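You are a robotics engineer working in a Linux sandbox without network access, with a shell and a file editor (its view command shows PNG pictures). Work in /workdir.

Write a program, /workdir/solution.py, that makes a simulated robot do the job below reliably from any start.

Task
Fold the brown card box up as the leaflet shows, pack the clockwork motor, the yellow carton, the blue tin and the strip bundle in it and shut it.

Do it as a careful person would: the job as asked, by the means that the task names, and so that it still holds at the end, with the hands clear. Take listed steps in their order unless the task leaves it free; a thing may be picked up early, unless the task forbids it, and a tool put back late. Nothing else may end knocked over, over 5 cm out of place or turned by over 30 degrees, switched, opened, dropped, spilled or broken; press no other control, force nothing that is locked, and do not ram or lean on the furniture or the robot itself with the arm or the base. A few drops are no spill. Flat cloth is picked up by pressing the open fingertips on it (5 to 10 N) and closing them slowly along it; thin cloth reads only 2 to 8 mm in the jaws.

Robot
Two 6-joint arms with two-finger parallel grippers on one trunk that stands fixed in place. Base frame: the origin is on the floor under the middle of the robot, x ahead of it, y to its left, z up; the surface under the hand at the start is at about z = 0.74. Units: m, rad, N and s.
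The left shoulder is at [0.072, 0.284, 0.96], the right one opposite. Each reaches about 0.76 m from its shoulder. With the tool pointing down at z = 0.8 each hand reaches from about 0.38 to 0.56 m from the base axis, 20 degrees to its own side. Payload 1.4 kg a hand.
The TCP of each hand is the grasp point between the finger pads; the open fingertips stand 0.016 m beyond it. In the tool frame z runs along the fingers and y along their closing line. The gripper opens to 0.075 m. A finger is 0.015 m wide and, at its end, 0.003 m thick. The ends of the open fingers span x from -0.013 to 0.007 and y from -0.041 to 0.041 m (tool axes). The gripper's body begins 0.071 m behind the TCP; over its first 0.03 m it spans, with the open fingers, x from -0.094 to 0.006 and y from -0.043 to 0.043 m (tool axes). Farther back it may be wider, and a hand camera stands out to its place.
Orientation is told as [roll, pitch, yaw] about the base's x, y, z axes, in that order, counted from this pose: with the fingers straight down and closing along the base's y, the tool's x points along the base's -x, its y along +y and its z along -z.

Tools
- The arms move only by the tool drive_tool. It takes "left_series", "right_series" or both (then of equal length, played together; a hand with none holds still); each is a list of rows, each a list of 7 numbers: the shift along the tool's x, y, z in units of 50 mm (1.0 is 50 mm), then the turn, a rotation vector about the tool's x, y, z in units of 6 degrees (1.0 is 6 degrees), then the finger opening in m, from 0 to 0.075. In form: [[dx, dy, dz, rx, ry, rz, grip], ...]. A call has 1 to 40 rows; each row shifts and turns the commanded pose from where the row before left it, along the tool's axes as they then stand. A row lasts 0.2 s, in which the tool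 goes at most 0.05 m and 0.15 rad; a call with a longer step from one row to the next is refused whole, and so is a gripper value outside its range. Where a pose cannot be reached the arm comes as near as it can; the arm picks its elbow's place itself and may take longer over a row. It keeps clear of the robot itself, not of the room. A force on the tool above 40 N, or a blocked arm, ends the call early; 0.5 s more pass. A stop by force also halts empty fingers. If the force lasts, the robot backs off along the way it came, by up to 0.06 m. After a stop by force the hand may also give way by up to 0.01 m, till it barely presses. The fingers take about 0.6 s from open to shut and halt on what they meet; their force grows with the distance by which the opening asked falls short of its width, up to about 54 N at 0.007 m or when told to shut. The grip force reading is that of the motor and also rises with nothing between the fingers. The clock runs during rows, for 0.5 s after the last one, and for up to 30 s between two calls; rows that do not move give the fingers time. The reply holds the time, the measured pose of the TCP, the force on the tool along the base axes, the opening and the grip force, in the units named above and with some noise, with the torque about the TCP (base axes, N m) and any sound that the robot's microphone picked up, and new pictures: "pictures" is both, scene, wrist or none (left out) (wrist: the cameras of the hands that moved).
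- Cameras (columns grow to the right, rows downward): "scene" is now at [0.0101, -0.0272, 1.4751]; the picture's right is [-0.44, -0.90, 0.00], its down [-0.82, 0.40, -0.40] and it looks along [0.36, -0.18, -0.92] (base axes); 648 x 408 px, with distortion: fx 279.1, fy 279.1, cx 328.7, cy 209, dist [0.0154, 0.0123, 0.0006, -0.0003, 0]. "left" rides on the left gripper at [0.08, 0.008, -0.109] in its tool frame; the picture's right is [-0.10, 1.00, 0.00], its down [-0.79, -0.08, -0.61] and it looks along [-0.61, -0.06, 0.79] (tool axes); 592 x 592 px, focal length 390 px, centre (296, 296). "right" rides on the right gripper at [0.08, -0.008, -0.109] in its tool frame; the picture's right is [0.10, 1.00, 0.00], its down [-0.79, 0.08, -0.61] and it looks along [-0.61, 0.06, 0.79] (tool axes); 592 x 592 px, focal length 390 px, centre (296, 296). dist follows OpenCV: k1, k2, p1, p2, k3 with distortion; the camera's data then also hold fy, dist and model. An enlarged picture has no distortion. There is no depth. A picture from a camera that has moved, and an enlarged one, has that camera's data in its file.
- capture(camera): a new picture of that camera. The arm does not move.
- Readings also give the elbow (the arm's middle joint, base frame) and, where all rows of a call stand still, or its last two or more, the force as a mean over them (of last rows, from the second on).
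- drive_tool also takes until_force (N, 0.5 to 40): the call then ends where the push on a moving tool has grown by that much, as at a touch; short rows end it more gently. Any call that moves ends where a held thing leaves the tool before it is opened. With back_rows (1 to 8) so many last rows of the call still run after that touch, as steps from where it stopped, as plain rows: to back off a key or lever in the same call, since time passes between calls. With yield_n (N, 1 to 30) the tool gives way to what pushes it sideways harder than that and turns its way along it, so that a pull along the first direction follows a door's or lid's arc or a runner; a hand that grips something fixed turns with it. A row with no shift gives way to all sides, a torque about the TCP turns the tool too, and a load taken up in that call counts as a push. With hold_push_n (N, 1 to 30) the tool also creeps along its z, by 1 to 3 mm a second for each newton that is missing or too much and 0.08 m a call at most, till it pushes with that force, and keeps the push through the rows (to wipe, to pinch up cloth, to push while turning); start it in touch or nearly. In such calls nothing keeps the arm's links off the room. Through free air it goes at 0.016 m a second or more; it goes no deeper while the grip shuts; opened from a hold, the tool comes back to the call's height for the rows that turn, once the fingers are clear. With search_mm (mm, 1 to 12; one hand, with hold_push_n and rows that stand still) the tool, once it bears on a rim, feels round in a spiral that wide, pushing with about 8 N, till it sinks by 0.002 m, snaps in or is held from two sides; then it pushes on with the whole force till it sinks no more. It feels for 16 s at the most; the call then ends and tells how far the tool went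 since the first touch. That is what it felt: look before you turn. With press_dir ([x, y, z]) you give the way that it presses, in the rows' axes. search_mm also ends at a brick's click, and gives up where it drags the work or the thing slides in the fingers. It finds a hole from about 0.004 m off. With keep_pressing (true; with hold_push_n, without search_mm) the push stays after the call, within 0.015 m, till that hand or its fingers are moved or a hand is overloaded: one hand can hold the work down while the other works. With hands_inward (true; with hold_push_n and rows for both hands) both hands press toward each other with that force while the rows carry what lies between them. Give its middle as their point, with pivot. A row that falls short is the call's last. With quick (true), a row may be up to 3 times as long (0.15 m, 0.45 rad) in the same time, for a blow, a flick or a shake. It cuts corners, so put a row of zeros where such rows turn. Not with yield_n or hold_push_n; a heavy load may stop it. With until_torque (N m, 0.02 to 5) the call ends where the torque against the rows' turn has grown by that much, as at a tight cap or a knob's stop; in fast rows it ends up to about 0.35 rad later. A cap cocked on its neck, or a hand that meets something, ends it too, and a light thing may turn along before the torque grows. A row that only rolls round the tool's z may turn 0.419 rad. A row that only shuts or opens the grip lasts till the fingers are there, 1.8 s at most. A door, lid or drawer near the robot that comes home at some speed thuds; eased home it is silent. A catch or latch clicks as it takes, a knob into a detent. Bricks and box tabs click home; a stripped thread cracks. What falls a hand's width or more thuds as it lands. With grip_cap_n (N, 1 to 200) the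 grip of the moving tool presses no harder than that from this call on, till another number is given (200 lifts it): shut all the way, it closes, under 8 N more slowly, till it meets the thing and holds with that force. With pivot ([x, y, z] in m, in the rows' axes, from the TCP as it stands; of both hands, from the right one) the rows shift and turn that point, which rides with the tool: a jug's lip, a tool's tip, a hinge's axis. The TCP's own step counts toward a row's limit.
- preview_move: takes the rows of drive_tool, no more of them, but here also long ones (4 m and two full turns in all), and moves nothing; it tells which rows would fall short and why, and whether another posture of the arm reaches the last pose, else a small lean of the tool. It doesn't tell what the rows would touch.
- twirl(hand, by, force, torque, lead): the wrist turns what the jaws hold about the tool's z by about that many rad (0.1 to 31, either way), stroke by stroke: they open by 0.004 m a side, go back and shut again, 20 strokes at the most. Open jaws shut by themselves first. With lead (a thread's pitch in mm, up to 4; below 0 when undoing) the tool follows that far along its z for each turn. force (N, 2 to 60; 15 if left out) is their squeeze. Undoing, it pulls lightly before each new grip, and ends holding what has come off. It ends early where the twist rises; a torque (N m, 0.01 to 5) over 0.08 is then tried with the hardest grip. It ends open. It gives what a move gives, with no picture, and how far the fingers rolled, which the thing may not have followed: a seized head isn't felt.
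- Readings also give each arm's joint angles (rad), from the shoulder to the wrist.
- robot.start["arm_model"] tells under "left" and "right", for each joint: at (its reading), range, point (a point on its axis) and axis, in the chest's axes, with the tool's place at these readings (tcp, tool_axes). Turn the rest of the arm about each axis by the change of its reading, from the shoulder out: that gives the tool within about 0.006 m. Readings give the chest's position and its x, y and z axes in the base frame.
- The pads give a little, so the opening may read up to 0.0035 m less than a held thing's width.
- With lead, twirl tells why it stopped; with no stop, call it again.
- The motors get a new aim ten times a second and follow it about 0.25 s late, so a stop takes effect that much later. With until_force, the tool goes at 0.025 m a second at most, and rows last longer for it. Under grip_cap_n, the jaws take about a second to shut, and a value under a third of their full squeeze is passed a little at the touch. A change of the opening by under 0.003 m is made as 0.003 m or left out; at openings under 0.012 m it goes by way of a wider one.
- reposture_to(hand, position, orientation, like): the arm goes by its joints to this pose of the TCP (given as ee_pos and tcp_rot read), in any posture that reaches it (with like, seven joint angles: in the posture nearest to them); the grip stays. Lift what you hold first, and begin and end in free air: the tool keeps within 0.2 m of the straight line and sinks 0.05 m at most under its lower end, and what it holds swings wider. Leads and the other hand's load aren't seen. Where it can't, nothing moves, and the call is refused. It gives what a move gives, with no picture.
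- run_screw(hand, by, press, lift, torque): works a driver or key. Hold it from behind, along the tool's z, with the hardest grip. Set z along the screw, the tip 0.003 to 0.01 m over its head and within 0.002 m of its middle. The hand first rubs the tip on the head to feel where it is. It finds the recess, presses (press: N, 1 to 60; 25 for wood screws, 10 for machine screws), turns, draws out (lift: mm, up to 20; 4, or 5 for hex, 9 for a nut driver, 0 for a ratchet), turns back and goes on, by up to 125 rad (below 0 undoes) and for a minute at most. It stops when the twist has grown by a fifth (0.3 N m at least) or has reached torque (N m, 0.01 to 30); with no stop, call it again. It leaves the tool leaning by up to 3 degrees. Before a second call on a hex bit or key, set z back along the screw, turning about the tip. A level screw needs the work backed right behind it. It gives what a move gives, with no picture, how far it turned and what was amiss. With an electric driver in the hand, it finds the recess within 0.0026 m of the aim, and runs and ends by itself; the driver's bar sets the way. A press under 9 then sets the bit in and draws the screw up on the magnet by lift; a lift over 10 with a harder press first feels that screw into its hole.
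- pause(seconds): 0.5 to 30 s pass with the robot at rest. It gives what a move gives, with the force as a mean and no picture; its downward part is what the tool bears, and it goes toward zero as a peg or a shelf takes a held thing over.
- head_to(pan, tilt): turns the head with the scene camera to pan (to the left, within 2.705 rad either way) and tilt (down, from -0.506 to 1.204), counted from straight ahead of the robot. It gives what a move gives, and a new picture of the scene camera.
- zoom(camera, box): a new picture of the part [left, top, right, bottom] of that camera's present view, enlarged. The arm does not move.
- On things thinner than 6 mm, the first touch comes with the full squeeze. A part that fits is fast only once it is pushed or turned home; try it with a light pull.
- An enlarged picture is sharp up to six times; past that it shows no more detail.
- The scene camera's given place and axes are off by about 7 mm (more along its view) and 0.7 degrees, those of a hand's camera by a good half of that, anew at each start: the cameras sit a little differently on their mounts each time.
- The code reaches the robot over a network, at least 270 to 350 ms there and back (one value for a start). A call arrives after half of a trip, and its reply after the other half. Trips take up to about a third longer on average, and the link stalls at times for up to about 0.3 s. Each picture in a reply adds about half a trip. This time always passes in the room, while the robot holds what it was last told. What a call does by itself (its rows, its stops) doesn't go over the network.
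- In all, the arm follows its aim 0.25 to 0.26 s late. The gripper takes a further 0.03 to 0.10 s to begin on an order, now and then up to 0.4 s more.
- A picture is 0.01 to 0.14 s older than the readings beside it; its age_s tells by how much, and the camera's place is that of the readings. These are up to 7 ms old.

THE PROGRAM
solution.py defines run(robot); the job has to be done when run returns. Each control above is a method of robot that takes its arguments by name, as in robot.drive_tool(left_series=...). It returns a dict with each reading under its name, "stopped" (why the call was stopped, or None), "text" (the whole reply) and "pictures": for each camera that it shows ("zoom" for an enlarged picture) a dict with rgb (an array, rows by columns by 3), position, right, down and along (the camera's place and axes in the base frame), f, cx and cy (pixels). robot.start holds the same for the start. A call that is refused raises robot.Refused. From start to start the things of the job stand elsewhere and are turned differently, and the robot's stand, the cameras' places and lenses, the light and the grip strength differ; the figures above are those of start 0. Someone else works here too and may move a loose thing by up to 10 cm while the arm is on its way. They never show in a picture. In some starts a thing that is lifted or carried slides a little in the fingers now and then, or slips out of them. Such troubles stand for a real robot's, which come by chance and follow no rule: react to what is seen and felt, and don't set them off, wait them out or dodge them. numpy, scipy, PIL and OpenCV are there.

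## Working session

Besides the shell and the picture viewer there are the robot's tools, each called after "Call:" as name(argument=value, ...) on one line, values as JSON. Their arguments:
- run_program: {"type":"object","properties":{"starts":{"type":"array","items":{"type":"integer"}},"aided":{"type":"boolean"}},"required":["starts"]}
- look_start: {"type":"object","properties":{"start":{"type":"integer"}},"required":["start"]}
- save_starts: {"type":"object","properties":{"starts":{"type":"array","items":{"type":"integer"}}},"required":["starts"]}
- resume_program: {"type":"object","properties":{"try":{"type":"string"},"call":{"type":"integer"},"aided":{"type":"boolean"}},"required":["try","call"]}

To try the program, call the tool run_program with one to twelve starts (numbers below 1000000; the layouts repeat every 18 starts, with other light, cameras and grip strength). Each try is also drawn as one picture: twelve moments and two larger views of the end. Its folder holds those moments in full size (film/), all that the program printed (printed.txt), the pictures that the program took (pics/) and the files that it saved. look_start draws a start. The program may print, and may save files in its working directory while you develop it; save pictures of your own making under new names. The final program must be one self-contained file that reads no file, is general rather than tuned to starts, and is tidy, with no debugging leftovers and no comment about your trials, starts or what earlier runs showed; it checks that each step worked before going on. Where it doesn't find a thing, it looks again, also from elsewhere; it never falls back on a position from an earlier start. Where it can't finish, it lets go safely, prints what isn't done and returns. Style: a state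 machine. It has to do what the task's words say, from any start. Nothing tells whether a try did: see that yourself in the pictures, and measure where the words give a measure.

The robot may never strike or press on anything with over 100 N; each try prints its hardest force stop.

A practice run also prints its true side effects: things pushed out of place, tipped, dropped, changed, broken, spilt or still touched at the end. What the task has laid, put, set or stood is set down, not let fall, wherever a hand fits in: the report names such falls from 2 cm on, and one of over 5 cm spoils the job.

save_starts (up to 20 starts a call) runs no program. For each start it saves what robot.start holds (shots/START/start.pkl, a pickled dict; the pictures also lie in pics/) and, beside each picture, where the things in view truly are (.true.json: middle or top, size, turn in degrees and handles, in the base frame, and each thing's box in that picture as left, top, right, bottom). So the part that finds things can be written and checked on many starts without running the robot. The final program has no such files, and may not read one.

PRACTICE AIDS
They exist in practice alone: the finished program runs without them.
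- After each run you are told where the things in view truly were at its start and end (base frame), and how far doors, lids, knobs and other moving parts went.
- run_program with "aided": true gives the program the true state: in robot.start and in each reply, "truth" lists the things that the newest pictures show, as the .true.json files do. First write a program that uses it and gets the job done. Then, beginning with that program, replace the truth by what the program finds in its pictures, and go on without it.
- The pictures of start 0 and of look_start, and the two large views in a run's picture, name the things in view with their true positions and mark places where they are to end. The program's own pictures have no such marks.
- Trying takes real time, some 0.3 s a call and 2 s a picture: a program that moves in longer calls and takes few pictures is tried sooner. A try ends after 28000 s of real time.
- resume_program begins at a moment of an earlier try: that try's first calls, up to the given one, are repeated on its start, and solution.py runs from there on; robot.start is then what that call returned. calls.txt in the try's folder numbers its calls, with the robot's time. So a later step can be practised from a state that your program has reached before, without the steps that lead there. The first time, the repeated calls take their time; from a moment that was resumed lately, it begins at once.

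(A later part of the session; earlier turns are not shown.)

```bash
cd /workdir && cat prog/6_plan.py
```

```text
# ---------------------------------------------------------------- poses

AHEAD = Box(0, 0, 180)
BLADE = np.array([(6 - t * (13 + 0.75 * h), s * (3 + 0.123 * h), -h) for h in range(0, 80, 5) for t in np.linspace(0, 1, 5) for s in (1, -1)])


def cos_sin(degrees):
    return np.cos(np.radians(degrees)), np.sin(np.radians(degrees))


def other_hand(hand):
    return HANDS[1 - HANDS.index(hand)]


def attitude(box, hand, lean, pitch, yaw):
    """Tool axes: the hand leans to its own side, pitches away from the robot, and has its camera toward the robot at yaw 0."""
    return box.tool(-SIDE[hand] * yaw, SIDE[hand] * lean, pitch)


def fingertip(box, point, R, grip=0.0, force=FREE, pad=None):
    """A goal in the box's axes for the shut fingertips, or for the tip of the finger on the side that pad points to."""
    p = box.at(*point) - 0.005 * np.clip(-5 * R[2, 0], -1, 1) * R[:, 0]
    if pad is not None:
        p -= np.sign(R[:, 1] @ box.R @ pad) * grip / 2 * R[:, 1]
    return Goal(p, R, grip, box.R @ np.array(force, float))


def finger(box, hand, point, lean, pitch, yaw, grip=0.0, force=FREE, pad=None):
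    return fingertip(box, point, attitude(box, hand, lean, pitch, yaw), grip, force, pad)


def lengthwise(box, hand, y, z, lean, pitch, grip, force=FREE, pad=None):
    """A goal on the blank's middle line with the jaws closing along it; pad is the outer finger unless it is given."""
    R = turn(box.R @ X, SIDE[hand] * lean) @ box.tool(0, 0, pitch)
    return fingertip(box, (0, y, z), R, grip, force, -SIDE[hand] * Y if pad is None else pad)


def first_touch(box, name, spot, R):
    """Where the shut fingers, with their tips at a spot of the flat blank, reach deepest into a panel's outer face (mm)."""
    M, shift = box.frame(name)
    local = np.vstack([(box.on(name, (*spot, 0)) + BLADE @ R.T / 1000 - shift) @ M * 1000, (*spot, 0)])
    local = local[inside(PANELS[name][3], local)]
    return local[local[:, 2].argmax()]


def against(box, name, spot, R, force=0.0, gap=0.0):
    """A goal for the shut fingers to lie against a panel's outer face."""
    inward = box.frame(name)[0][:, 2]
    return Goal(box.on(name, (*spot, -first_touch(box, name, spot, R)[2] - gap)), R, 0.0, inward * force)


def clamp(box, name, spot, facing, slant, grip=0.0, force=FREE):
    """A goal for the jaws on both faces of a panel, reaching in from the lid's end of the blank."""
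    R = box.frame(name)[0] @ turn(Z, slant) @ np.column_stack([facing * X, facing * Z, -Y])
    return Goal(box.on(name, (*spot, CARD / 2)) + 0.003 * R[:, 0], R, grip, box.R @ np.array(force, float))


# ---------------------------------------------------------------- planning


def panel_points(name, step=14.0):
    corners = np.array(PANELS[name][3], float)
    grid = np.stack(np.meshgrid(*[np.arange(a + 3, b, step) for a, b in zip(corners.min(0), corners.max(0))]), -1).reshape(-1, 2)
    points = np.vstack([grid[inside(corners, grid)], EDGES[name][0][::2], corners])
    return np.c_[points, np.full(len(points), CARD / 2)]


POINTS = {name: panel_points(name) for name in PANELS}
NOTHING = np.empty((0, 3))


def card_points(box):
    return np.vstack([box.on(name, POINTS[name]) for name in PANELS])


def raised_card(*boxes):
    points = np.vstack([card_points(box) for box in boxes])
    return points[points[:, 2] > TABLE + 0.015]


def thing_points(things):
    """Points on the tops of the things."""
    return np.vstack([NOTHING] + [thing.on('base', rim_of(name) * (k, k, 1)) for name, thing in things.items() for k in (1, 0.5)])


def leaflet_distance(rig, points):
    if rig.leaflet is None:
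        return np.ones(len(points))
    beyond, along, height = rig.leaflet.local(points).T / 1000
    return np.max([0.24 * height - beyond, np.abs(along) - LEAFLET, height - 0.32], 0)


def links(rig, hand, goals):
    """Capsules of an arm at its goals, both where it is told to go and where it comes to lie."""
    postures = [(rig.arms[hand].joints_for(goal), goal.grip) for goal in goals]
    postures += [(ik(hand, goal.p, goal.R)[0], goal.grip) for goal in goals if goal.force.any()]
    return np.vstack([capsules(hand, *posture) for posture in postures])


def room(rig, hand, goals, other=None, avoid=NOTHING, handled=NOTHING, load=0.0):
    """The least room (m) that an arm has at these goals: to its joints' ends, the robot, the room and the other arm's links.

    The whole arm, and a load of the given radius, keeps off the points to avoid; only the fingers may meet handled ones."""
    arm = rig.arms[hand]
    trees = [cKDTree(points) for points in (avoid, handled)]
    least = np.inf
    for goal in goals:
        told, (lies, play) = arm.joints_for(goal), ik(hand, goal.p, goal.R)
        least = min(least, 0.15 * min(play, (told - Q_LOW).min(), (Q_HIGH - told).min(), told[2] - FORE_BEND - 0.15))
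        if least < -0.02:
            return least
        told, lies = capsules(hand, told, goal.grip), capsules(hand, lies, goal.grip)
        (body, radii), (fingers, widths) = beads(lies[2:-4]), beads(lies[-4:], 9)
        whole, sizes = np.vstack([body, fingers, goal.p]), np.r_[radii, widths, load]
        least = min(least, body_clearance(told), body_clearance(lies), (body[:, 2] - radii).min() - TABLE - 0.005,
                    rig.wall + 0.02 - (body[:, 1] + radii).max(), (leaflet_distance(rig, whole) - sizes).min(),
                    (trees[0].query(whole, distance_upper_bound=0.09)[0] - sizes).min(),
                    (trees[1].query(body, distance_upper_bound=0.09)[0] - radii).min())
        if other is not None:
            least = min(least, clearance(np.vstack([told, lies]), other) - 0.01)
    return least


def choose(room_of, *ranges, enough=0.02):
    """Settings, one from each range, that leave enough room or else the most; a range lists its values by preference."""
    picks = (0,) * len(ranges)
    known = {}

    def merit(picks):
        if picks not in known:
            known[picks] = min(room_of(*[values[k] for values, k in zip(ranges, picks)]), enough) - 0.0006 * sum(picks)
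        return known[picks]

    while merit(picks) < enough - 0.001:
        best = max([picks[:i] + (k,) + picks[i + 1:] for i, values in enumerate(ranges) for k in range(len(values))], key=merit)
        if merit(best) <= merit(picks) < enough / 5:
            best = max(map(tuple, np.random.default_rng(len(known)).integers(list(map(len, ranges)), size=(40, len(ranges)))), key=merit)
        if merit(best) <= merit(picks):
            break
        picks = best
    return [values[k] for values, k in zip(ranges, picks)]


def travel(rig, hand, goal, load=0.0, **options):
    """Takes a hand through free air to a goal, on an arch over what is in the way."""
    start = rig.arms[hand].goal
    q0, q1 = ik(hand, start.p, start.R)[0], ik(hand, goal.p, goal.R)[0]
    other = links(rig, other_hand(hand), [rig.arms[other_hand(hand)].goal])
    card = NOTHING if rig.box is None else raised_card(rig.box)

    def way(up, ahead, aside):
        goals = []
        for t in np.linspace(0, 1, 11)[1:]:
            p, R = fk(hand, q0 + t * (q1 - q0))[:2]
            grip = start.grip + t * (goal.grip - start.grip)
            goals.append(Goal(p + np.sin(np.pi * t) ** 0.7 * np.array([ahead, aside, up]) * (t < 1), R, grip))
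        return goals

    def space(*arch):
        goals = way(*arch)[:-1]
        return min(room(rig, hand, goals, other, card, load=load), min(g.p[2] for g in goals) - TABLE - 0.025 - load)

    rig.move({hand: way(*choose(space, (0, 0.03, 0.06, 0.1, 0.14), (0, 0.04, -0.04, 0.08, -0.08), (0, 0.05, -0.05)))},
             pace=0.045, spin=0.14, carrying=load > 0, **options)


def lag(rig, hand):
    """How far, on the level, a hand has come to rest short of its goal."""
    return (rig.arms[hand].goal.p - rig.arms[hand].p) * (X + Y)


def check_arrival(rig, hand, within=0.016):
    if np.linalg.norm(rig.arms[hand].goal.p - rig.arms[hand].p) > within:
        raise Failed('the hand was held up on its way')


def park(rig, hand):
    """Takes a hand out of the head camera's view of the table."""
    arm = rig.arms[hand]
    place = (0.33, min(rig.wall - 0.13, 0.36) if hand == 'left' else -0.44, 1.03)
    for _ in range(2):
        if np.linalg.norm(arm.goal.p - place) < 0.01:
            return
        travel(rig, hand, Goal(place, attitude(AHEAD, hand, 0, 15, 0), arm.goal.grip))
        rig.settle(hand)


def let_go(rig):
    """Frees both hands from whatever they hold or press on, and parks them."""
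    def here(hand):
        arm = rig.arms[hand]
        return Goal(arm.p, arm.R, min(arm.opening + 0.02, OPEN) if arm.opening > 0.001 else 0.0)

    def withdraw(hand):
        start = rig.arms[hand].goal

        def clear(back, up, ahead):
            return start.but(shift=up * Z + ahead * X - back * start.R[:, 2], force=FREE)

        if start.p[2] < TABLE + 0.25:
            other = links(rig, other_hand(hand), [rig.arms[other_hand(hand)].goal])
            way = choose(lambda *way: room(rig, hand, [clear(*way)], other), (0.06, 0.03, 0), (0.02, 0.05, 0.08), (0, 0.02), enough=0.005)
            rig.move({hand: [clear(*way)]}, pace=0.02)
        park(rig, hand)

    def relax():
        rig.move({hand: [here(hand)] for hand in HANDS}, pace=0.02, rest=1, grip_cap_n=200)

    waiting = [relax] + [partial(withdraw, hand) for hand in HANDS]
    for _ in range(3):
        for move in list(waiting):
            try:
                move()
                waiting.remove(move)
            except Failed as trouble:
                print(f'letting go: {trouble}')


class Stroke:
    """Goals that a hand runs through in one go. It may have to end within some way of its goal, with card in the jaws,
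    on the table or skimming it."""

    def __init__(self, *goals, pace=0.035, rest=0, within=np.inf, grips=False, lands=False, skims=False):
        self.goals, self.pace, self.rest = list(goals), pace, rest
        self.within, self.grips, self.lands, self.skims = within, grips, lands, skims


def key_goals(strokes):
    return strokes[0].goals[:1] + [goal for stroke in strokes for goal in stroke.goals[::-2]]


def play(rig, hand, strokes):
    for stroke in strokes:
        if stroke.lands:
            rig.touch_down(hand, *stroke.goals)
        else:
            rig.move({hand: stroke.goals}, pace=stroke.pace, rest=stroke.rest)
        if stroke.skims:
            rig.ease_off(hand)
        check_arrival(rig, hand, stroke.within)
        if stroke.grips and not 0.0008 < rig.arms[hand].opening < 0.012:
            raise Failed('the jaws did not get the card')


def perform(rig, hand, strokes):
    """Goes to the strokes' start and plays them; the first stroke leads through free air."""
    travel(rig, hand, strokes[0].goals[0])
    check_arrival(rig, hand, 0.022)
    play(rig, hand, strokes[:1])
    check_arrival(rig, hand)
    play(rig, hand, strokes[1:])


def arrange(rig, hand, strokes, ways, hold, stances, card, enough=0.012):
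    """Settings for one hand's strokes and for the other hand's hold that keep them clear of each other and of the room."""
    helper, things = other_hand(hand), thing_points(rig.things) - 0.01 * Z
    avoid, other = np.vstack([things, card]), None
    for _ in range(2):
        way = choose(lambda *way: room(rig, hand, key_goals(strokes(*way)), other, things), *ways, enough=enough)
        busy = links(rig, hand, key_goals(strokes(*way)))
        stance = choose(lambda *stance: min(room(rig, helper, [hold(*stance)], busy, avoid),
                                            room(rig, helper, [above(hold(*stance), 0.09)]) + 0.015), *stances)
        other = links(rig, helper, [hold(*stance)])
        if clearance(busy, other) > 0.012:
            break
    return way, stance
```

```bash
cd /workdir && sed -n 1,420p prog/7_steps.py
```

```text
# ---------------------------------------------------------------- looking

SIDE_RANGE, EAR_RANGE, INNER_RANGE, WING_RANGE, FLAP_RANGE = (60, 89), (-30, 120), (-5, 105), (-10, 110), (-20, 100)
FRONT_RANGES, LID_RANGES = {'front': (0, 92), 'top': (0, 95)}, {'back': (0, 92), 'lid': (-6, 92)}
SURVEY = ((90, 70, 0, 10, 0.23, 32), (110, 90, 30, 0, 0.3, 20), (100, 45, 20, 20, 0.33, 20), (90, 0, 25, 10, 0.3, 20),
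          (120, 10, -5, 20, 0.28, 20), (30, 30, 10, 10, 0.23, 32))


def sight_of(rig, box, margin=0):
    corners = [box.at(x, y, z) for x in (-155 - margin, 155 + margin) for y in (-205 - margin, 340 + margin) for z in (0, 60)]
    view = rig.close_view(np.vstack([corners, card_points(box)]), 3)
    return Sight(view, rig.hidden(view), rig.leaflet)


def loose_creases(box):
    """The creases that can still move, in groups that are measured together, with their ranges."""
    groups = [LID_RANGES, {'flap': FLAP_RANGE}]
    for side in ('near', 'far'):
        groups += [{side + ' wing': WING_RANGE}, {side + ' back ear': EAR_RANGE}]
        groups += [{side: (0, 89)}, {side + ' front ear': EAR_RANGE}] * int(box.angles['front'] < 80)
    return groups + [FRONT_RANGES, {'inner': INNER_RANGE}] * int(box.angles['front'] < 80)


def look(rig, *groups):
    """Measures the box's pose and the given creases. If that does not explain the picture, it looks round wider and at all creases."""
    sight = sight_of(rig, rig.box)
    box = sight.fit(rig.box, groups)
    if sight.misfit(box) > 0.06:
        moved = sight_of(rig, rig.box, 130).search(rig.box)
        other = sight_of(rig, moved, 15)
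        moved = other.fit(moved, groups)
        if other.misfit(moved) < sight.misfit(box):
            sight, box = other, moved
    if sight.misfit(box) > 0.06:
        box = min(box, sight.fit(box, loose_creases(box)), key=sight.misfit)
    if sight.misfit(box) > 0.25:
        raise Failed('the box cannot be made out')
    rig.box, rig.misfit = box, sight.misfit(box)
    return box.angles


def check_unmoved(rig):
    sight = sight_of(rig, rig.box)
    if sight.misfit(rig.box) > 0.1 + rig.misfit:
        raise Failed('the box has moved')


def looking_at(rig, hand, target, yaw, lean, pitch, distance, off_axis):
    """A pose near the one given from which the hand's camera has target this far off the fingers' direction, or None."""
    c, s = cos_sin(off_axis)
    other = links(rig, other_hand(hand), [rig.arms[other_hand(hand)].goal])

    def goal(*change):
        R = attitude(AHEAD, hand, *np.add((lean, pitch, yaw), change))
        return Goal(target - R @ ([0.08, 0, -0.125] + distance * np.array([-s, 0, c])), R, OPEN)

    def space(*change):
        return min(room(rig, hand, [goal(*change)], other, raised_card(rig.box)), goal(*change).p[2] - TABLE - 0.04)

    change = choose(space, (0, 10, -10, 20), (0, 10, -10, 20, -20, 30, -30), (0, 20, -20, 40, -40))
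    return goal(*change) if space(*change) > 0.008 else None


def on_table(rig, place):
    beyond, along, _ = rig.leaflet.local(place) / 1000
    on_leaflet = beyond > 0.02 and abs(along) < LEAFLET + 0.5 * beyond
    return not on_leaflet and rig.edge - 0.02 < place[0] < 0.85 and -0.8 < place[1] < rig.wall + 0.05


def survey(rig):
    """Finds the blank, the table, the leaflet and the things, and calibrates cameras and arms on the blank's outline."""
    first = rig.scene
    for hand in HANDS:
        park(rig, hand)
    for pan in (-0.1, -0.35, 0.15):
        rig.aim_head(pan, 1.1)
        box = find_blank(rig.scene)
        view = box and rig.close_view(blank_outline(box)[0])
        shots = [box and shot(rig, None, view, box)]
        if shots[0]:
            break
    else:
        raise Failed('the flat blank is not in view')
    rig.box = box = calibrate(rig, box, shots)
    shots = [shot(rig, None, view, box)]
    rig.leaflet = find_leaflet(rig.scene.moved(rig.scene_change), rig.hidden(rig.scene))
    for hand in HANDS:
        for along, *pose in SURVEY:
            goal = looking_at(rig, hand, box.at(0, 70 - SIDE[hand] * along, 0), *pose)
            if goal is not None:
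                travel(rig, hand, goal)
                shots.append(shot(rig, hand, rig.hand_view(hand), box))
        park(rig, hand)
    shots = [found for found in shots if found]
    rig.box = calibrate(rig, box, shots)
    check_unmoved(rig)
    if min(sum(found[0] == hand for found in shots) for hand in HANDS) < 3:
        raise Failed('a hand camera saw too little of the blank')
    scene = rig.scene.moved(rig.scene_change)
    rig.leaflet = find_leaflet(scene, rig.hidden(scene))
    rig.edge, end = table_extent(scene)
    rig.wall = max(rig.wall, end)
    for name in SIZES:
        found = [measure_thing(view, name, partial(on_table, rig), rig.box) for view in (scene, first)]
        if any(found):
            rig.things[name] = max(filter(None, found), key=lambda sighting: sighting[1])[0]


# ---------------------------------------------------------------- holding and shifting the box

RIM = np.vstack([np.c_[EDGES[name][0][::3], np.zeros(len(EDGES[name][0][::3]))] for name in PANELS])
FINGER_ROOM = np.array([(0, -215, 0), (0, -250, 0), (0, 350, 0), (0, 385, 0), (165, 20, 0), (-165, -25, 0)])
STANCES = ((25, 15, 35, 5, 45), (0, 10, -10, 20, -20, 30), (90, 70, 110, 50, 130))


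def table_edge(rig, box):
    """How far the table reaches toward the robot from the middle of the base, across the near side (mm)."""
    return box.local(np.array([rig.edge, box.at(150, 20, 0)[1], TABLE]))[0]


def awkwardness(rig, box, things):
    """How badly a place suits the folding. A flat blank also needs room for the finger that first lifts its near edge."""
    flat = rig.box.angles['near'] < 40
    x, y, yaw = box.pose
    rim, edge = box.on('base', RIM), table_edge(rig, box)
    leaflet = 1000 * leaflet_distance(rig, rim).min()
    gaps = [1000 * things.query(points[:, :2], distance_upper_bound=0.03)[0].min() for points in (rim, box.on('base', FINGER_ROOM))]
    shortfalls = [(6, (372 if flat else 345) - 1000 * x), (2, 1000 * x - 460), (6, 6 - leaflet), (0.3 if flat else 2, 28 - leaflet),
                  (3, 100 - edge), (3 * flat, min(edge - 124, 178 - edge)), (2, 12 - gaps[0]), (0.7, 25 - gaps[1])]
    return 200 * abs(x - 0.41) + 100 * abs(y + 0.01) + 2 * abs(yaw - 180) + sum(weight * max(short, 0) for weight, short in shortfalls)


def slide(rig, target, push=8.0):
    """Draws the blank over the table with a fingertip of each hand."""
    start, tracks = rig.box, {}
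    for hand, y in (('left', -45), ('right', 200)):
        way = (target.at(0, y, 0) - start.at(0, y, 0))
        pull = 0.5 * push * way / (np.linalg.norm(way) + 0.005)

        def track(*stance):
            steps = [finger(Box(*(start.pose + t * (target.pose - start.pose))), hand, (0, y, CARD), *stance, force=(0, 0, -push))
                     for t in np.linspace(0, 1, 5)]
            return steps[:1] + [goal.but(force=goal.force + pull) for goal in steps]

        other = links(rig, 'left', tracks['left'][::5]) if tracks else None
        tracks[hand] = track(*choose(lambda *stance: room(rig, hand, with_approach(*track(*stance)[::5]), other, raised_card(start)), *STANCES))
    for hand in HANDS:
        perform(rig, hand, [Stroke(above(tracks[hand][0], 0.09), above(tracks[hand][0], 0.02))])
    check_unmoved(rig)
    rig.move({hand: [above(track[0], 0.002), track[0]] for hand, track in tracks.items()}, pace=0.012)
    landed = {hand: lag(rig, hand) for hand in HANDS}
    rig.move(tracks, pace=0.012, rest=1)
    for _ in range(5):
        short = {hand: tracks[hand][-1].p - arm.goal.p + lag(rig, hand) - landed[hand] for hand, arm in rig.arms.items()}
        if max(map(np.linalg.norm, short.values())) < 0.004:
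            break
        rig.move({hand: [arm.goal.but(shift=short[hand])] for hand, arm in rig.arms.items()}, pace=0.008, rest=1)
    rig.move({hand: [Goal(arm.p + height * Z, arm.goal.R) for height in (0.003, 0.09)] for hand, arm in rig.arms.items()}, pace=0.02)
    rig.box = Box(*(start.pose + 0.85 * (target.pose - start.pose)), start.angles)
    for hand in HANDS:
        park(rig, hand)
    look(rig)


def place_blank(rig, slack):
    things = cKDTree(thing_points(rig.things)[:, :2])
    places = [Box(x, y, yaw) for x in np.arange(0.345, 0.475, 0.005) for y in np.arange(-0.13, 0.12, 0.02) for yaw in (175, 180, 185)]
    target = min(places, key=lambda place: awkwardness(rig, place, things))
    for count in range(6):
        if awkwardness(rig, rig.box, things) < awkwardness(rig, target, things) + slack * (1 + count / 2):
            return
        slide(rig, target)


def hold_down(rig, hand, goal):
    perform(rig, hand, [Stroke(above(goal, 0.09), above(goal, 0.015))])
    check_unmoved(rig)
    rig.move({hand: [above(goal, 0.004), goal]}, pace=0.02)


def lift_off(rig, hand):
    goal = rig.arms[hand].goal
    rig.move({hand: [above(goal, 0.005), above(goal, 0.09)]})
    park(rig, hand)


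@contextmanager
def base_held(rig, strokes, ways, *shapes, brace=0.0):
    """The right hand presses the base down. Yields the settings for the left one's strokes, which take the card through the shapes."""
    def hold(x, y, *stance):
        return finger(rig.box, 'right', (x, y, CARD), *stance, force=(0, 0, -17))

    card = raised_card(rig.box, *map(rig.box.folded, shapes))
    way, stance = arrange(rig, 'left', strokes, ways, hold, ((-15, 0, 15), (45, 60, 30), (30, 40, 20, 48), *STANCES[1:]), card)
    hold_down(rig, 'right', hold(*stance))
    if brace:
        rig.move({'right': [hold(*stance).but(force=rig.box.R @ [brace, 0, -17])]})
    yield way
    rig.box = rig.box.folded(shapes[-1])
    park(rig, 'left')
    lift_off(rig, 'right')


def work_on_base(rig, strokes, ways, *shapes, brace=0.0):
    with base_held(rig, strokes, ways, *shapes, brace=brace) as way:
        perform(rig, 'left', strokes(*way))


def on_front_wall(box, pitch=15, lean=0, z=22, grip=0.0, force=FREE):
    R = attitude(box, 'left', lean, pitch, 0)
    return Goal(box.at(10, -78.2, z) + 0.003 * R[:, 0], R, grip, box.R @ np.array(force, float))


def grasp_front_wall(rig, pitch):
    grasp = partial(on_front_wall, rig.box, pitch)
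    perform(rig, 'left', [Stroke(grasp(z=110, grip=0.05), grasp(z=75, grip=0.05))])
    check_unmoved(rig)
    play(rig, 'left', [Stroke(grasp(grip=0.05), pace=0.025, within=0.014), Stroke(grasp(grip=0.014), grasp(), rest=2, grips=True)])


def release_front_wall(rig):
    goal = rig.arms['left'].goal.but(force=FREE)
    rig.move({'left': [goal, goal.but(grip=0.035), goal.but(grip=0.035), above(goal, 0.08, grip=0.035)]}, pace=0.025)
    park(rig, 'left')


def make_room(rig, strokes, ways, shape, also=lambda box: np.inf):
    """Takes the tray by its front wall to where the hands have room for their work, unless they have it as it stands."""
    things = thing_points({name: thing for name, thing in rig.things.items() if not in_tray(rig, thing)})
    card = rig.box.local(np.vstack([card_points(rig.box), card_points(rig.box.folded(shape))]))

    def placed(*pose):
        box = Box(*pose, rig.box.angles)
        while leaflet_distance(rig, box.on('base', card)).min() < 0.012 and box.pose[0] > 0.3:
            box = Box(*(box.pose - (0.005, 0, 0)), box.angles)
        return box

    def toward(target, t):
        return placed(*(rig.box.pose + t * (target.pose - rig.box.pose)))

    def reach(box, *way):
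        return min(room(rig, 'right', key_goals(strokes(box, *way)), avoid=things - 0.01 * Z), also(box),
                   max(room(rig, 'left', [on_front_wall(box, pitch)], avoid=things) for pitch in (5, 25)))

    def merit(x, y, yaw, *way):
        box = placed(x, y, yaw)
        swept = cKDTree(np.vstack([toward(box, t).on('base', card)[:, :2] for t in (0.5, 1)]))
        pushed = np.isfinite(swept.query(things[:, :2], distance_upper_bound=0.012)[0]).sum()
        return min(reach(box, *way), box.origin[0] - rig.edge - 0.05, 0.025) - 0.0007 * pushed

    for _ in range(4):
        if reach(rig.box, *choose(partial(reach, rig.box), *ways)) > 0.008:
            return
        target = placed(*choose(merit, (0.43, 0.41, 0.45, 0.39, 0.37), (0.035, 0.0, 0.07, -0.035, 0.1, -0.07, 0.14, -0.1),
                                (170, 165, 160, 175, 155, 180, 150), *ways, enough=0.025)[:3])
        if (np.abs(target.pose - rig.box.pose) < (0.006, 0.01, 2)).all():
            return
        way = [rig.box] + [toward(target, t) for t in (0.25, 0.5, 0.75, 1)]
        pitch, = choose(lambda pitch: room(rig, 'left', [on_front_wall(box, pitch) for box in way[::2]]), (15, 25, 5, 35))
        grasp_front_wall(rig, pitch)
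        rig.move({'left': [on_front_wall(box, pitch) for box in way]}, pace=0.02, spin=0.05, rest=1)
        rig.box = target
        release_front_wall(rig)
        look(rig)


def work_on_tray(rig, strokes, ways, shape):
    """The right hand does its strokes while the left one holds the tray down by its front wall."""
    def hold(pitch):
        return on_front_wall(rig.box, pitch, force=(0, 0, -16))

    make_room(rig, strokes, ways, shape)
    way, stance = arrange(rig, 'right', partial(strokes, rig.box), ways, hold, ((15, 25, 5, 35, -5),), NOTHING)
    grasp_front_wall(rig, *stance)
    rig.move({'left': [hold(*stance)]}, rest=1)
    look(rig)
    perform(rig, 'right', strokes(rig.box, *way))
    rig.box = rig.box.folded(shape)
    park(rig, 'right')
    release_front_wall(rig)


# ---------------------------------------------------------------- folding the tray


def raise_near_side(rig):
    """Tips the blank up about its far crease, which starts that crease; then grips the near side and folds it in the air."""
    place_blank(rig, 14)
    box = rig.box
    overhangs = table_edge(rig, box) < 145

    def rim(lean, x, z, pitch, force=FREE, grip=0.07):
        return finger(box, 'right', (x, 20, z), lean, pitch, 90, grip, force, X)

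    def lift(lean, tilt, pitch, depth, push, bears=True, grip=0.07):
        (c, s), (along, sideways) = cos_sin(tilt), cos_sin(pitch)
        force = push * np.array([-c, 0, -s]) + bears * min(1.5, 0.07 * tilt + 0.3) * np.array([-s, 0, c])
        return rim(lean, -91.5 + 238 * c - depth * sideways, 238 * s - depth * along, pitch, force, grip)

    def grasp(lean, tilt, fold, grip=0.0, up=23, force=FREE):
        (c, s), (along, rise) = cos_sin(tilt), cos_sin(tilt + fold)
        point = (-91.5 + 183 * c + up * along, 20, 1.5 + 183 * s + up * rise)
        return finger(box, 'right', point, lean, 90 - tilt - fold, 90, grip, force)

    def tip_up(lean, slope):
        low, drag, scoop, first = -8 if overhangs else -2.5, partial(lift, lean), partial(lift, lean - 3), min(slope, 7)
        return [Stroke(rim(lean, 156, 80, first), rim(lean, 156, 10, first)),
                Stroke(rim(lean, 156, 0, first), lands=not overhangs),
                Stroke(*[rim(lean, x, low, first, force) for x, force in ((156, FREE), (141, FREE), (145, (-6, 0, -1)))], pace=0.006, skims=True),
                Stroke(*[drag(tilt, 8, 0, min(11, 7 + tilt / 6)) for tilt in (4, 9, 15, 22, 30, 36)], pace=0.015),
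                Stroke(*[drag(tilt, 8, 0, 4, False) for tilt in (30, 20)], rim(lean, 150, 60, slope), rim(lean, 157, 30, slope), pace=0.022),
                Stroke(*[rim(lean, x, low + 1.5, slope, (-push, 0, 0)) for x, push in ((156, 0), (141, 0), (143, 4))], pace=0.01, skims=True),
                Stroke(*[scoop(*k) for k in ((8, 15, 5, 4), (15, 22, 8, 4), (22, 32, 14, 3), (27, 41, 22, 2), (33, 48, 29, 1), (42, 48, 32, 0),
                                             (55, 35, 32, 0))], pace=0.015),
                Stroke(scoop(55, 35, 32, 0, grip=0.0), rest=2, grips=True)]

    def fold(lean):
        at = partial(grasp, lean)
        return [Stroke(*[at(*k, force=(0, 0, -2)) for k in ((25, 45), (8, 75), (0, 100), (0, 120), (0, 129))], pace=0.025, rest=5),
                Stroke(at(0, 110), at(0, 80), at(0, 80, 0.03), at(0, 80, 0.03, 80), pace=0.025)]

    def hold(y, *stance):
        return finger(box, 'left', (-120, y, CARD), *stance, force=(0, 0, -15))

    crease = box.at(-91.5, 0, 0)
    tipped = (card_points(box) - crease) @ turn(box.R @ Y, -52).T + crease
    way, stance = arrange(rig, 'right', tip_up, ((28, 35, 22, 42), (11, 9, 7, 5, 3)), hold,
                          ((0, -20, 20), STANCES[0], (10, 0, 20, 30), STANCES[2]), tipped[tipped[:, 2] > TABLE + 0.05], 0.006)
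    hold_down(rig, 'left', hold(*stance))
    rig.move({'left': [hold(*stance).but(force=box.R @ [2, 0, -15])]})
    perform(rig, 'right', tip_up(*way))
    lean, = choose(lambda lean: room(rig, 'right', key_goals(fold(lean))), (25, 35, 45))
    rig.move({'left': [above(hold(*stance), 0.005), above(hold(*stance), 0.07).but(shift=box.R @ [0, -0.07, 0])],
              'right': [grasp(way[0], 50, 6), grasp(lean, 42, 15)]})
    park(rig, 'left')
    play(rig, 'right', fold(lean))
    rig.box = box.folded({'near': 68, 'far': 26})
    park(rig, 'right')


def side_push(box, side, y, turns, angle, force=0.0, gap=0.0):
    return against(box.folded({side: angle}), side, (134 if side == 'near' else -134, y), attitude(box, 'left', *turns), force, gap)


def crease_side(rig, side):
    """Presses a side far past upright and keeps it there, so that it springs back to upright."""
    place_blank(rig, 40)
    box, start = rig.box, rig.box.angles[side]

    def strokes(y, lean, pitch, yaw):
        push = partial(side_push, box, side, y, (lean, pitch, yaw))

        def shove(angle, gap=0):
            (c, s), (along, sideways), (ahead, up) = cos_sin(angle), cos_sin(pitch + 7), cos_sin(min(90 - angle, 20))
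            point = (-94.5 - 55.3 * c - 1.5 * s - 14 * sideways - gap, y, max(1.5 + 55.3 * s - 1.5 * c - 14 * along, 3))
            force = min(5.5, 0.2 * (angle - start)) * np.array([ahead, 0, up]) / (ahead * s + up * c)
            return finger(box, 'left', point, lean, pitch, yaw, force=force)

        if side == 'far' and start < 55:
            first, rise = shove(start, 10), [shove(angle) for angle in np.linspace(start, 90, 7)] + [push(120, 5)]
        else:
            first, rise = push(start - 8, gap=10), [push(angle, (angle - start) / 20) for angle in np.linspace(start, 130, 4)]
        return [Stroke(above(first, 0.07), first), Stroke(*rise, pace=0.015),
                Stroke(push(135, 4), push(142, 10), push(152, 15), pace=0.012, rest=20),
                Stroke(push(135, 3), push(110), push(80, gap=10), above(push(80, gap=10), 0.06), pace=0.025)]

    pitches = (5, 10, 15, 20, 25) if side == 'far' else (15, 25, 5, -5)
    ears = {side + ' front ear': -18, side + ' back ear': -18}
    work_on_base(rig, strokes, ((-25, -40), (30, 20, 40), pitches, (90, 105, 75)), {side: 140}, ears | {side: 87}, brace=-3 * (side == 'far'))


def right_side(rig, side):
    """Brings a side upright again that the folding of its ear has pushed outward."""
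    box = rig.box

    def strokes(y, *turns):
        push = partial(side_push, box, side, y, turns)
        return [Stroke(above(push(72, gap=10), 0.06), push(72, gap=10)), Stroke(push(82), push(97, 3), pace=0.012, rest=3),
                Stroke(push(85, gap=10), above(push(85, gap=10), 0.06), pace=0.025)]

    work_on_base(rig, strokes, ((-25, -40), (30, 20, 40), (15, 25, 5, -5), (90, 105, 75)), {side: 87})


def ear_strokes(box, hand, ear, spot, start, *turns):
    """Pushes an ear round, low down so that its side stays upright, and keeps it far past square."""
    def push(angle, force=None, gap=0):
        force = np.clip(0.08 * (angle - start), 0, 1.5) if force is None else force
        return against(box.folded({ear: angle}), ear, spot, attitude(box, hand, *turns), force, gap)

    return [Stroke(above(push(start, gap=14), 0.08), push(start, gap=14)),
            Stroke(*map(push, np.linspace(start, 152, 10)), pace=0.015, rest=20, within=0.035, skims=True),
            Stroke(push(120, 0.5), push(95, 0), push(78, 0, 6), above(push(78, 0, 6), 0.08), pace=0.025)]


def nudge_strokes(box, hand, side, lean, pitch, z, press):
    """With open jaws, the pad of the hind finger nudges an ear over the edge of the flat wall beside it."""
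    s, end = 1 if side == 'near' else -1, -SIDE[hand]

    def at(x, y, z, push=0.0, press=0.0):
        return finger(box, hand, (s * x, end * y, z), lean, s * pitch, 90, 0.045, (-s * push, 0, -press), -s * X)

    return [Stroke(at(82, 122, 90), at(82, 122, z + 9)),
            Stroke(*[at(x, 122, z, push, press) for x, push in ((82, 0), (60, 2.5), (40, 3.5))], pace=0.012),
            Stroke(at(8, 110, z + 5, 2), pace=0.012, rest=4), Stroke(at(45, 124, z + 9), at(45, 124, 85))]


def fold_front_ear(rig, side):
    box, ear = rig.box, side + ' front ear'
    start = box.angles[ear]

    def near(*turns):
        over = nudge_strokes(box, 'left', side, 35, 5, 13, 0) * int(start < 25)
        return over + ear_strokes(box, 'left', ear, (102, -127), max(10, start - 15), *turns)

    if side == 'near':
        work_on_base(rig, near, ((35, 42, 28), (15, 8, 25, 0), (90, 110)), {ear: 85})
    else:
        far = partial(ear_strokes, box, 'left', ear, (-102, -127), -25 if start < 15 else start - 15)
        work_on_base(rig, far, ((45, 38, 52), (10, 20, 0), (30, 10, 50)), {ear: 85})
```

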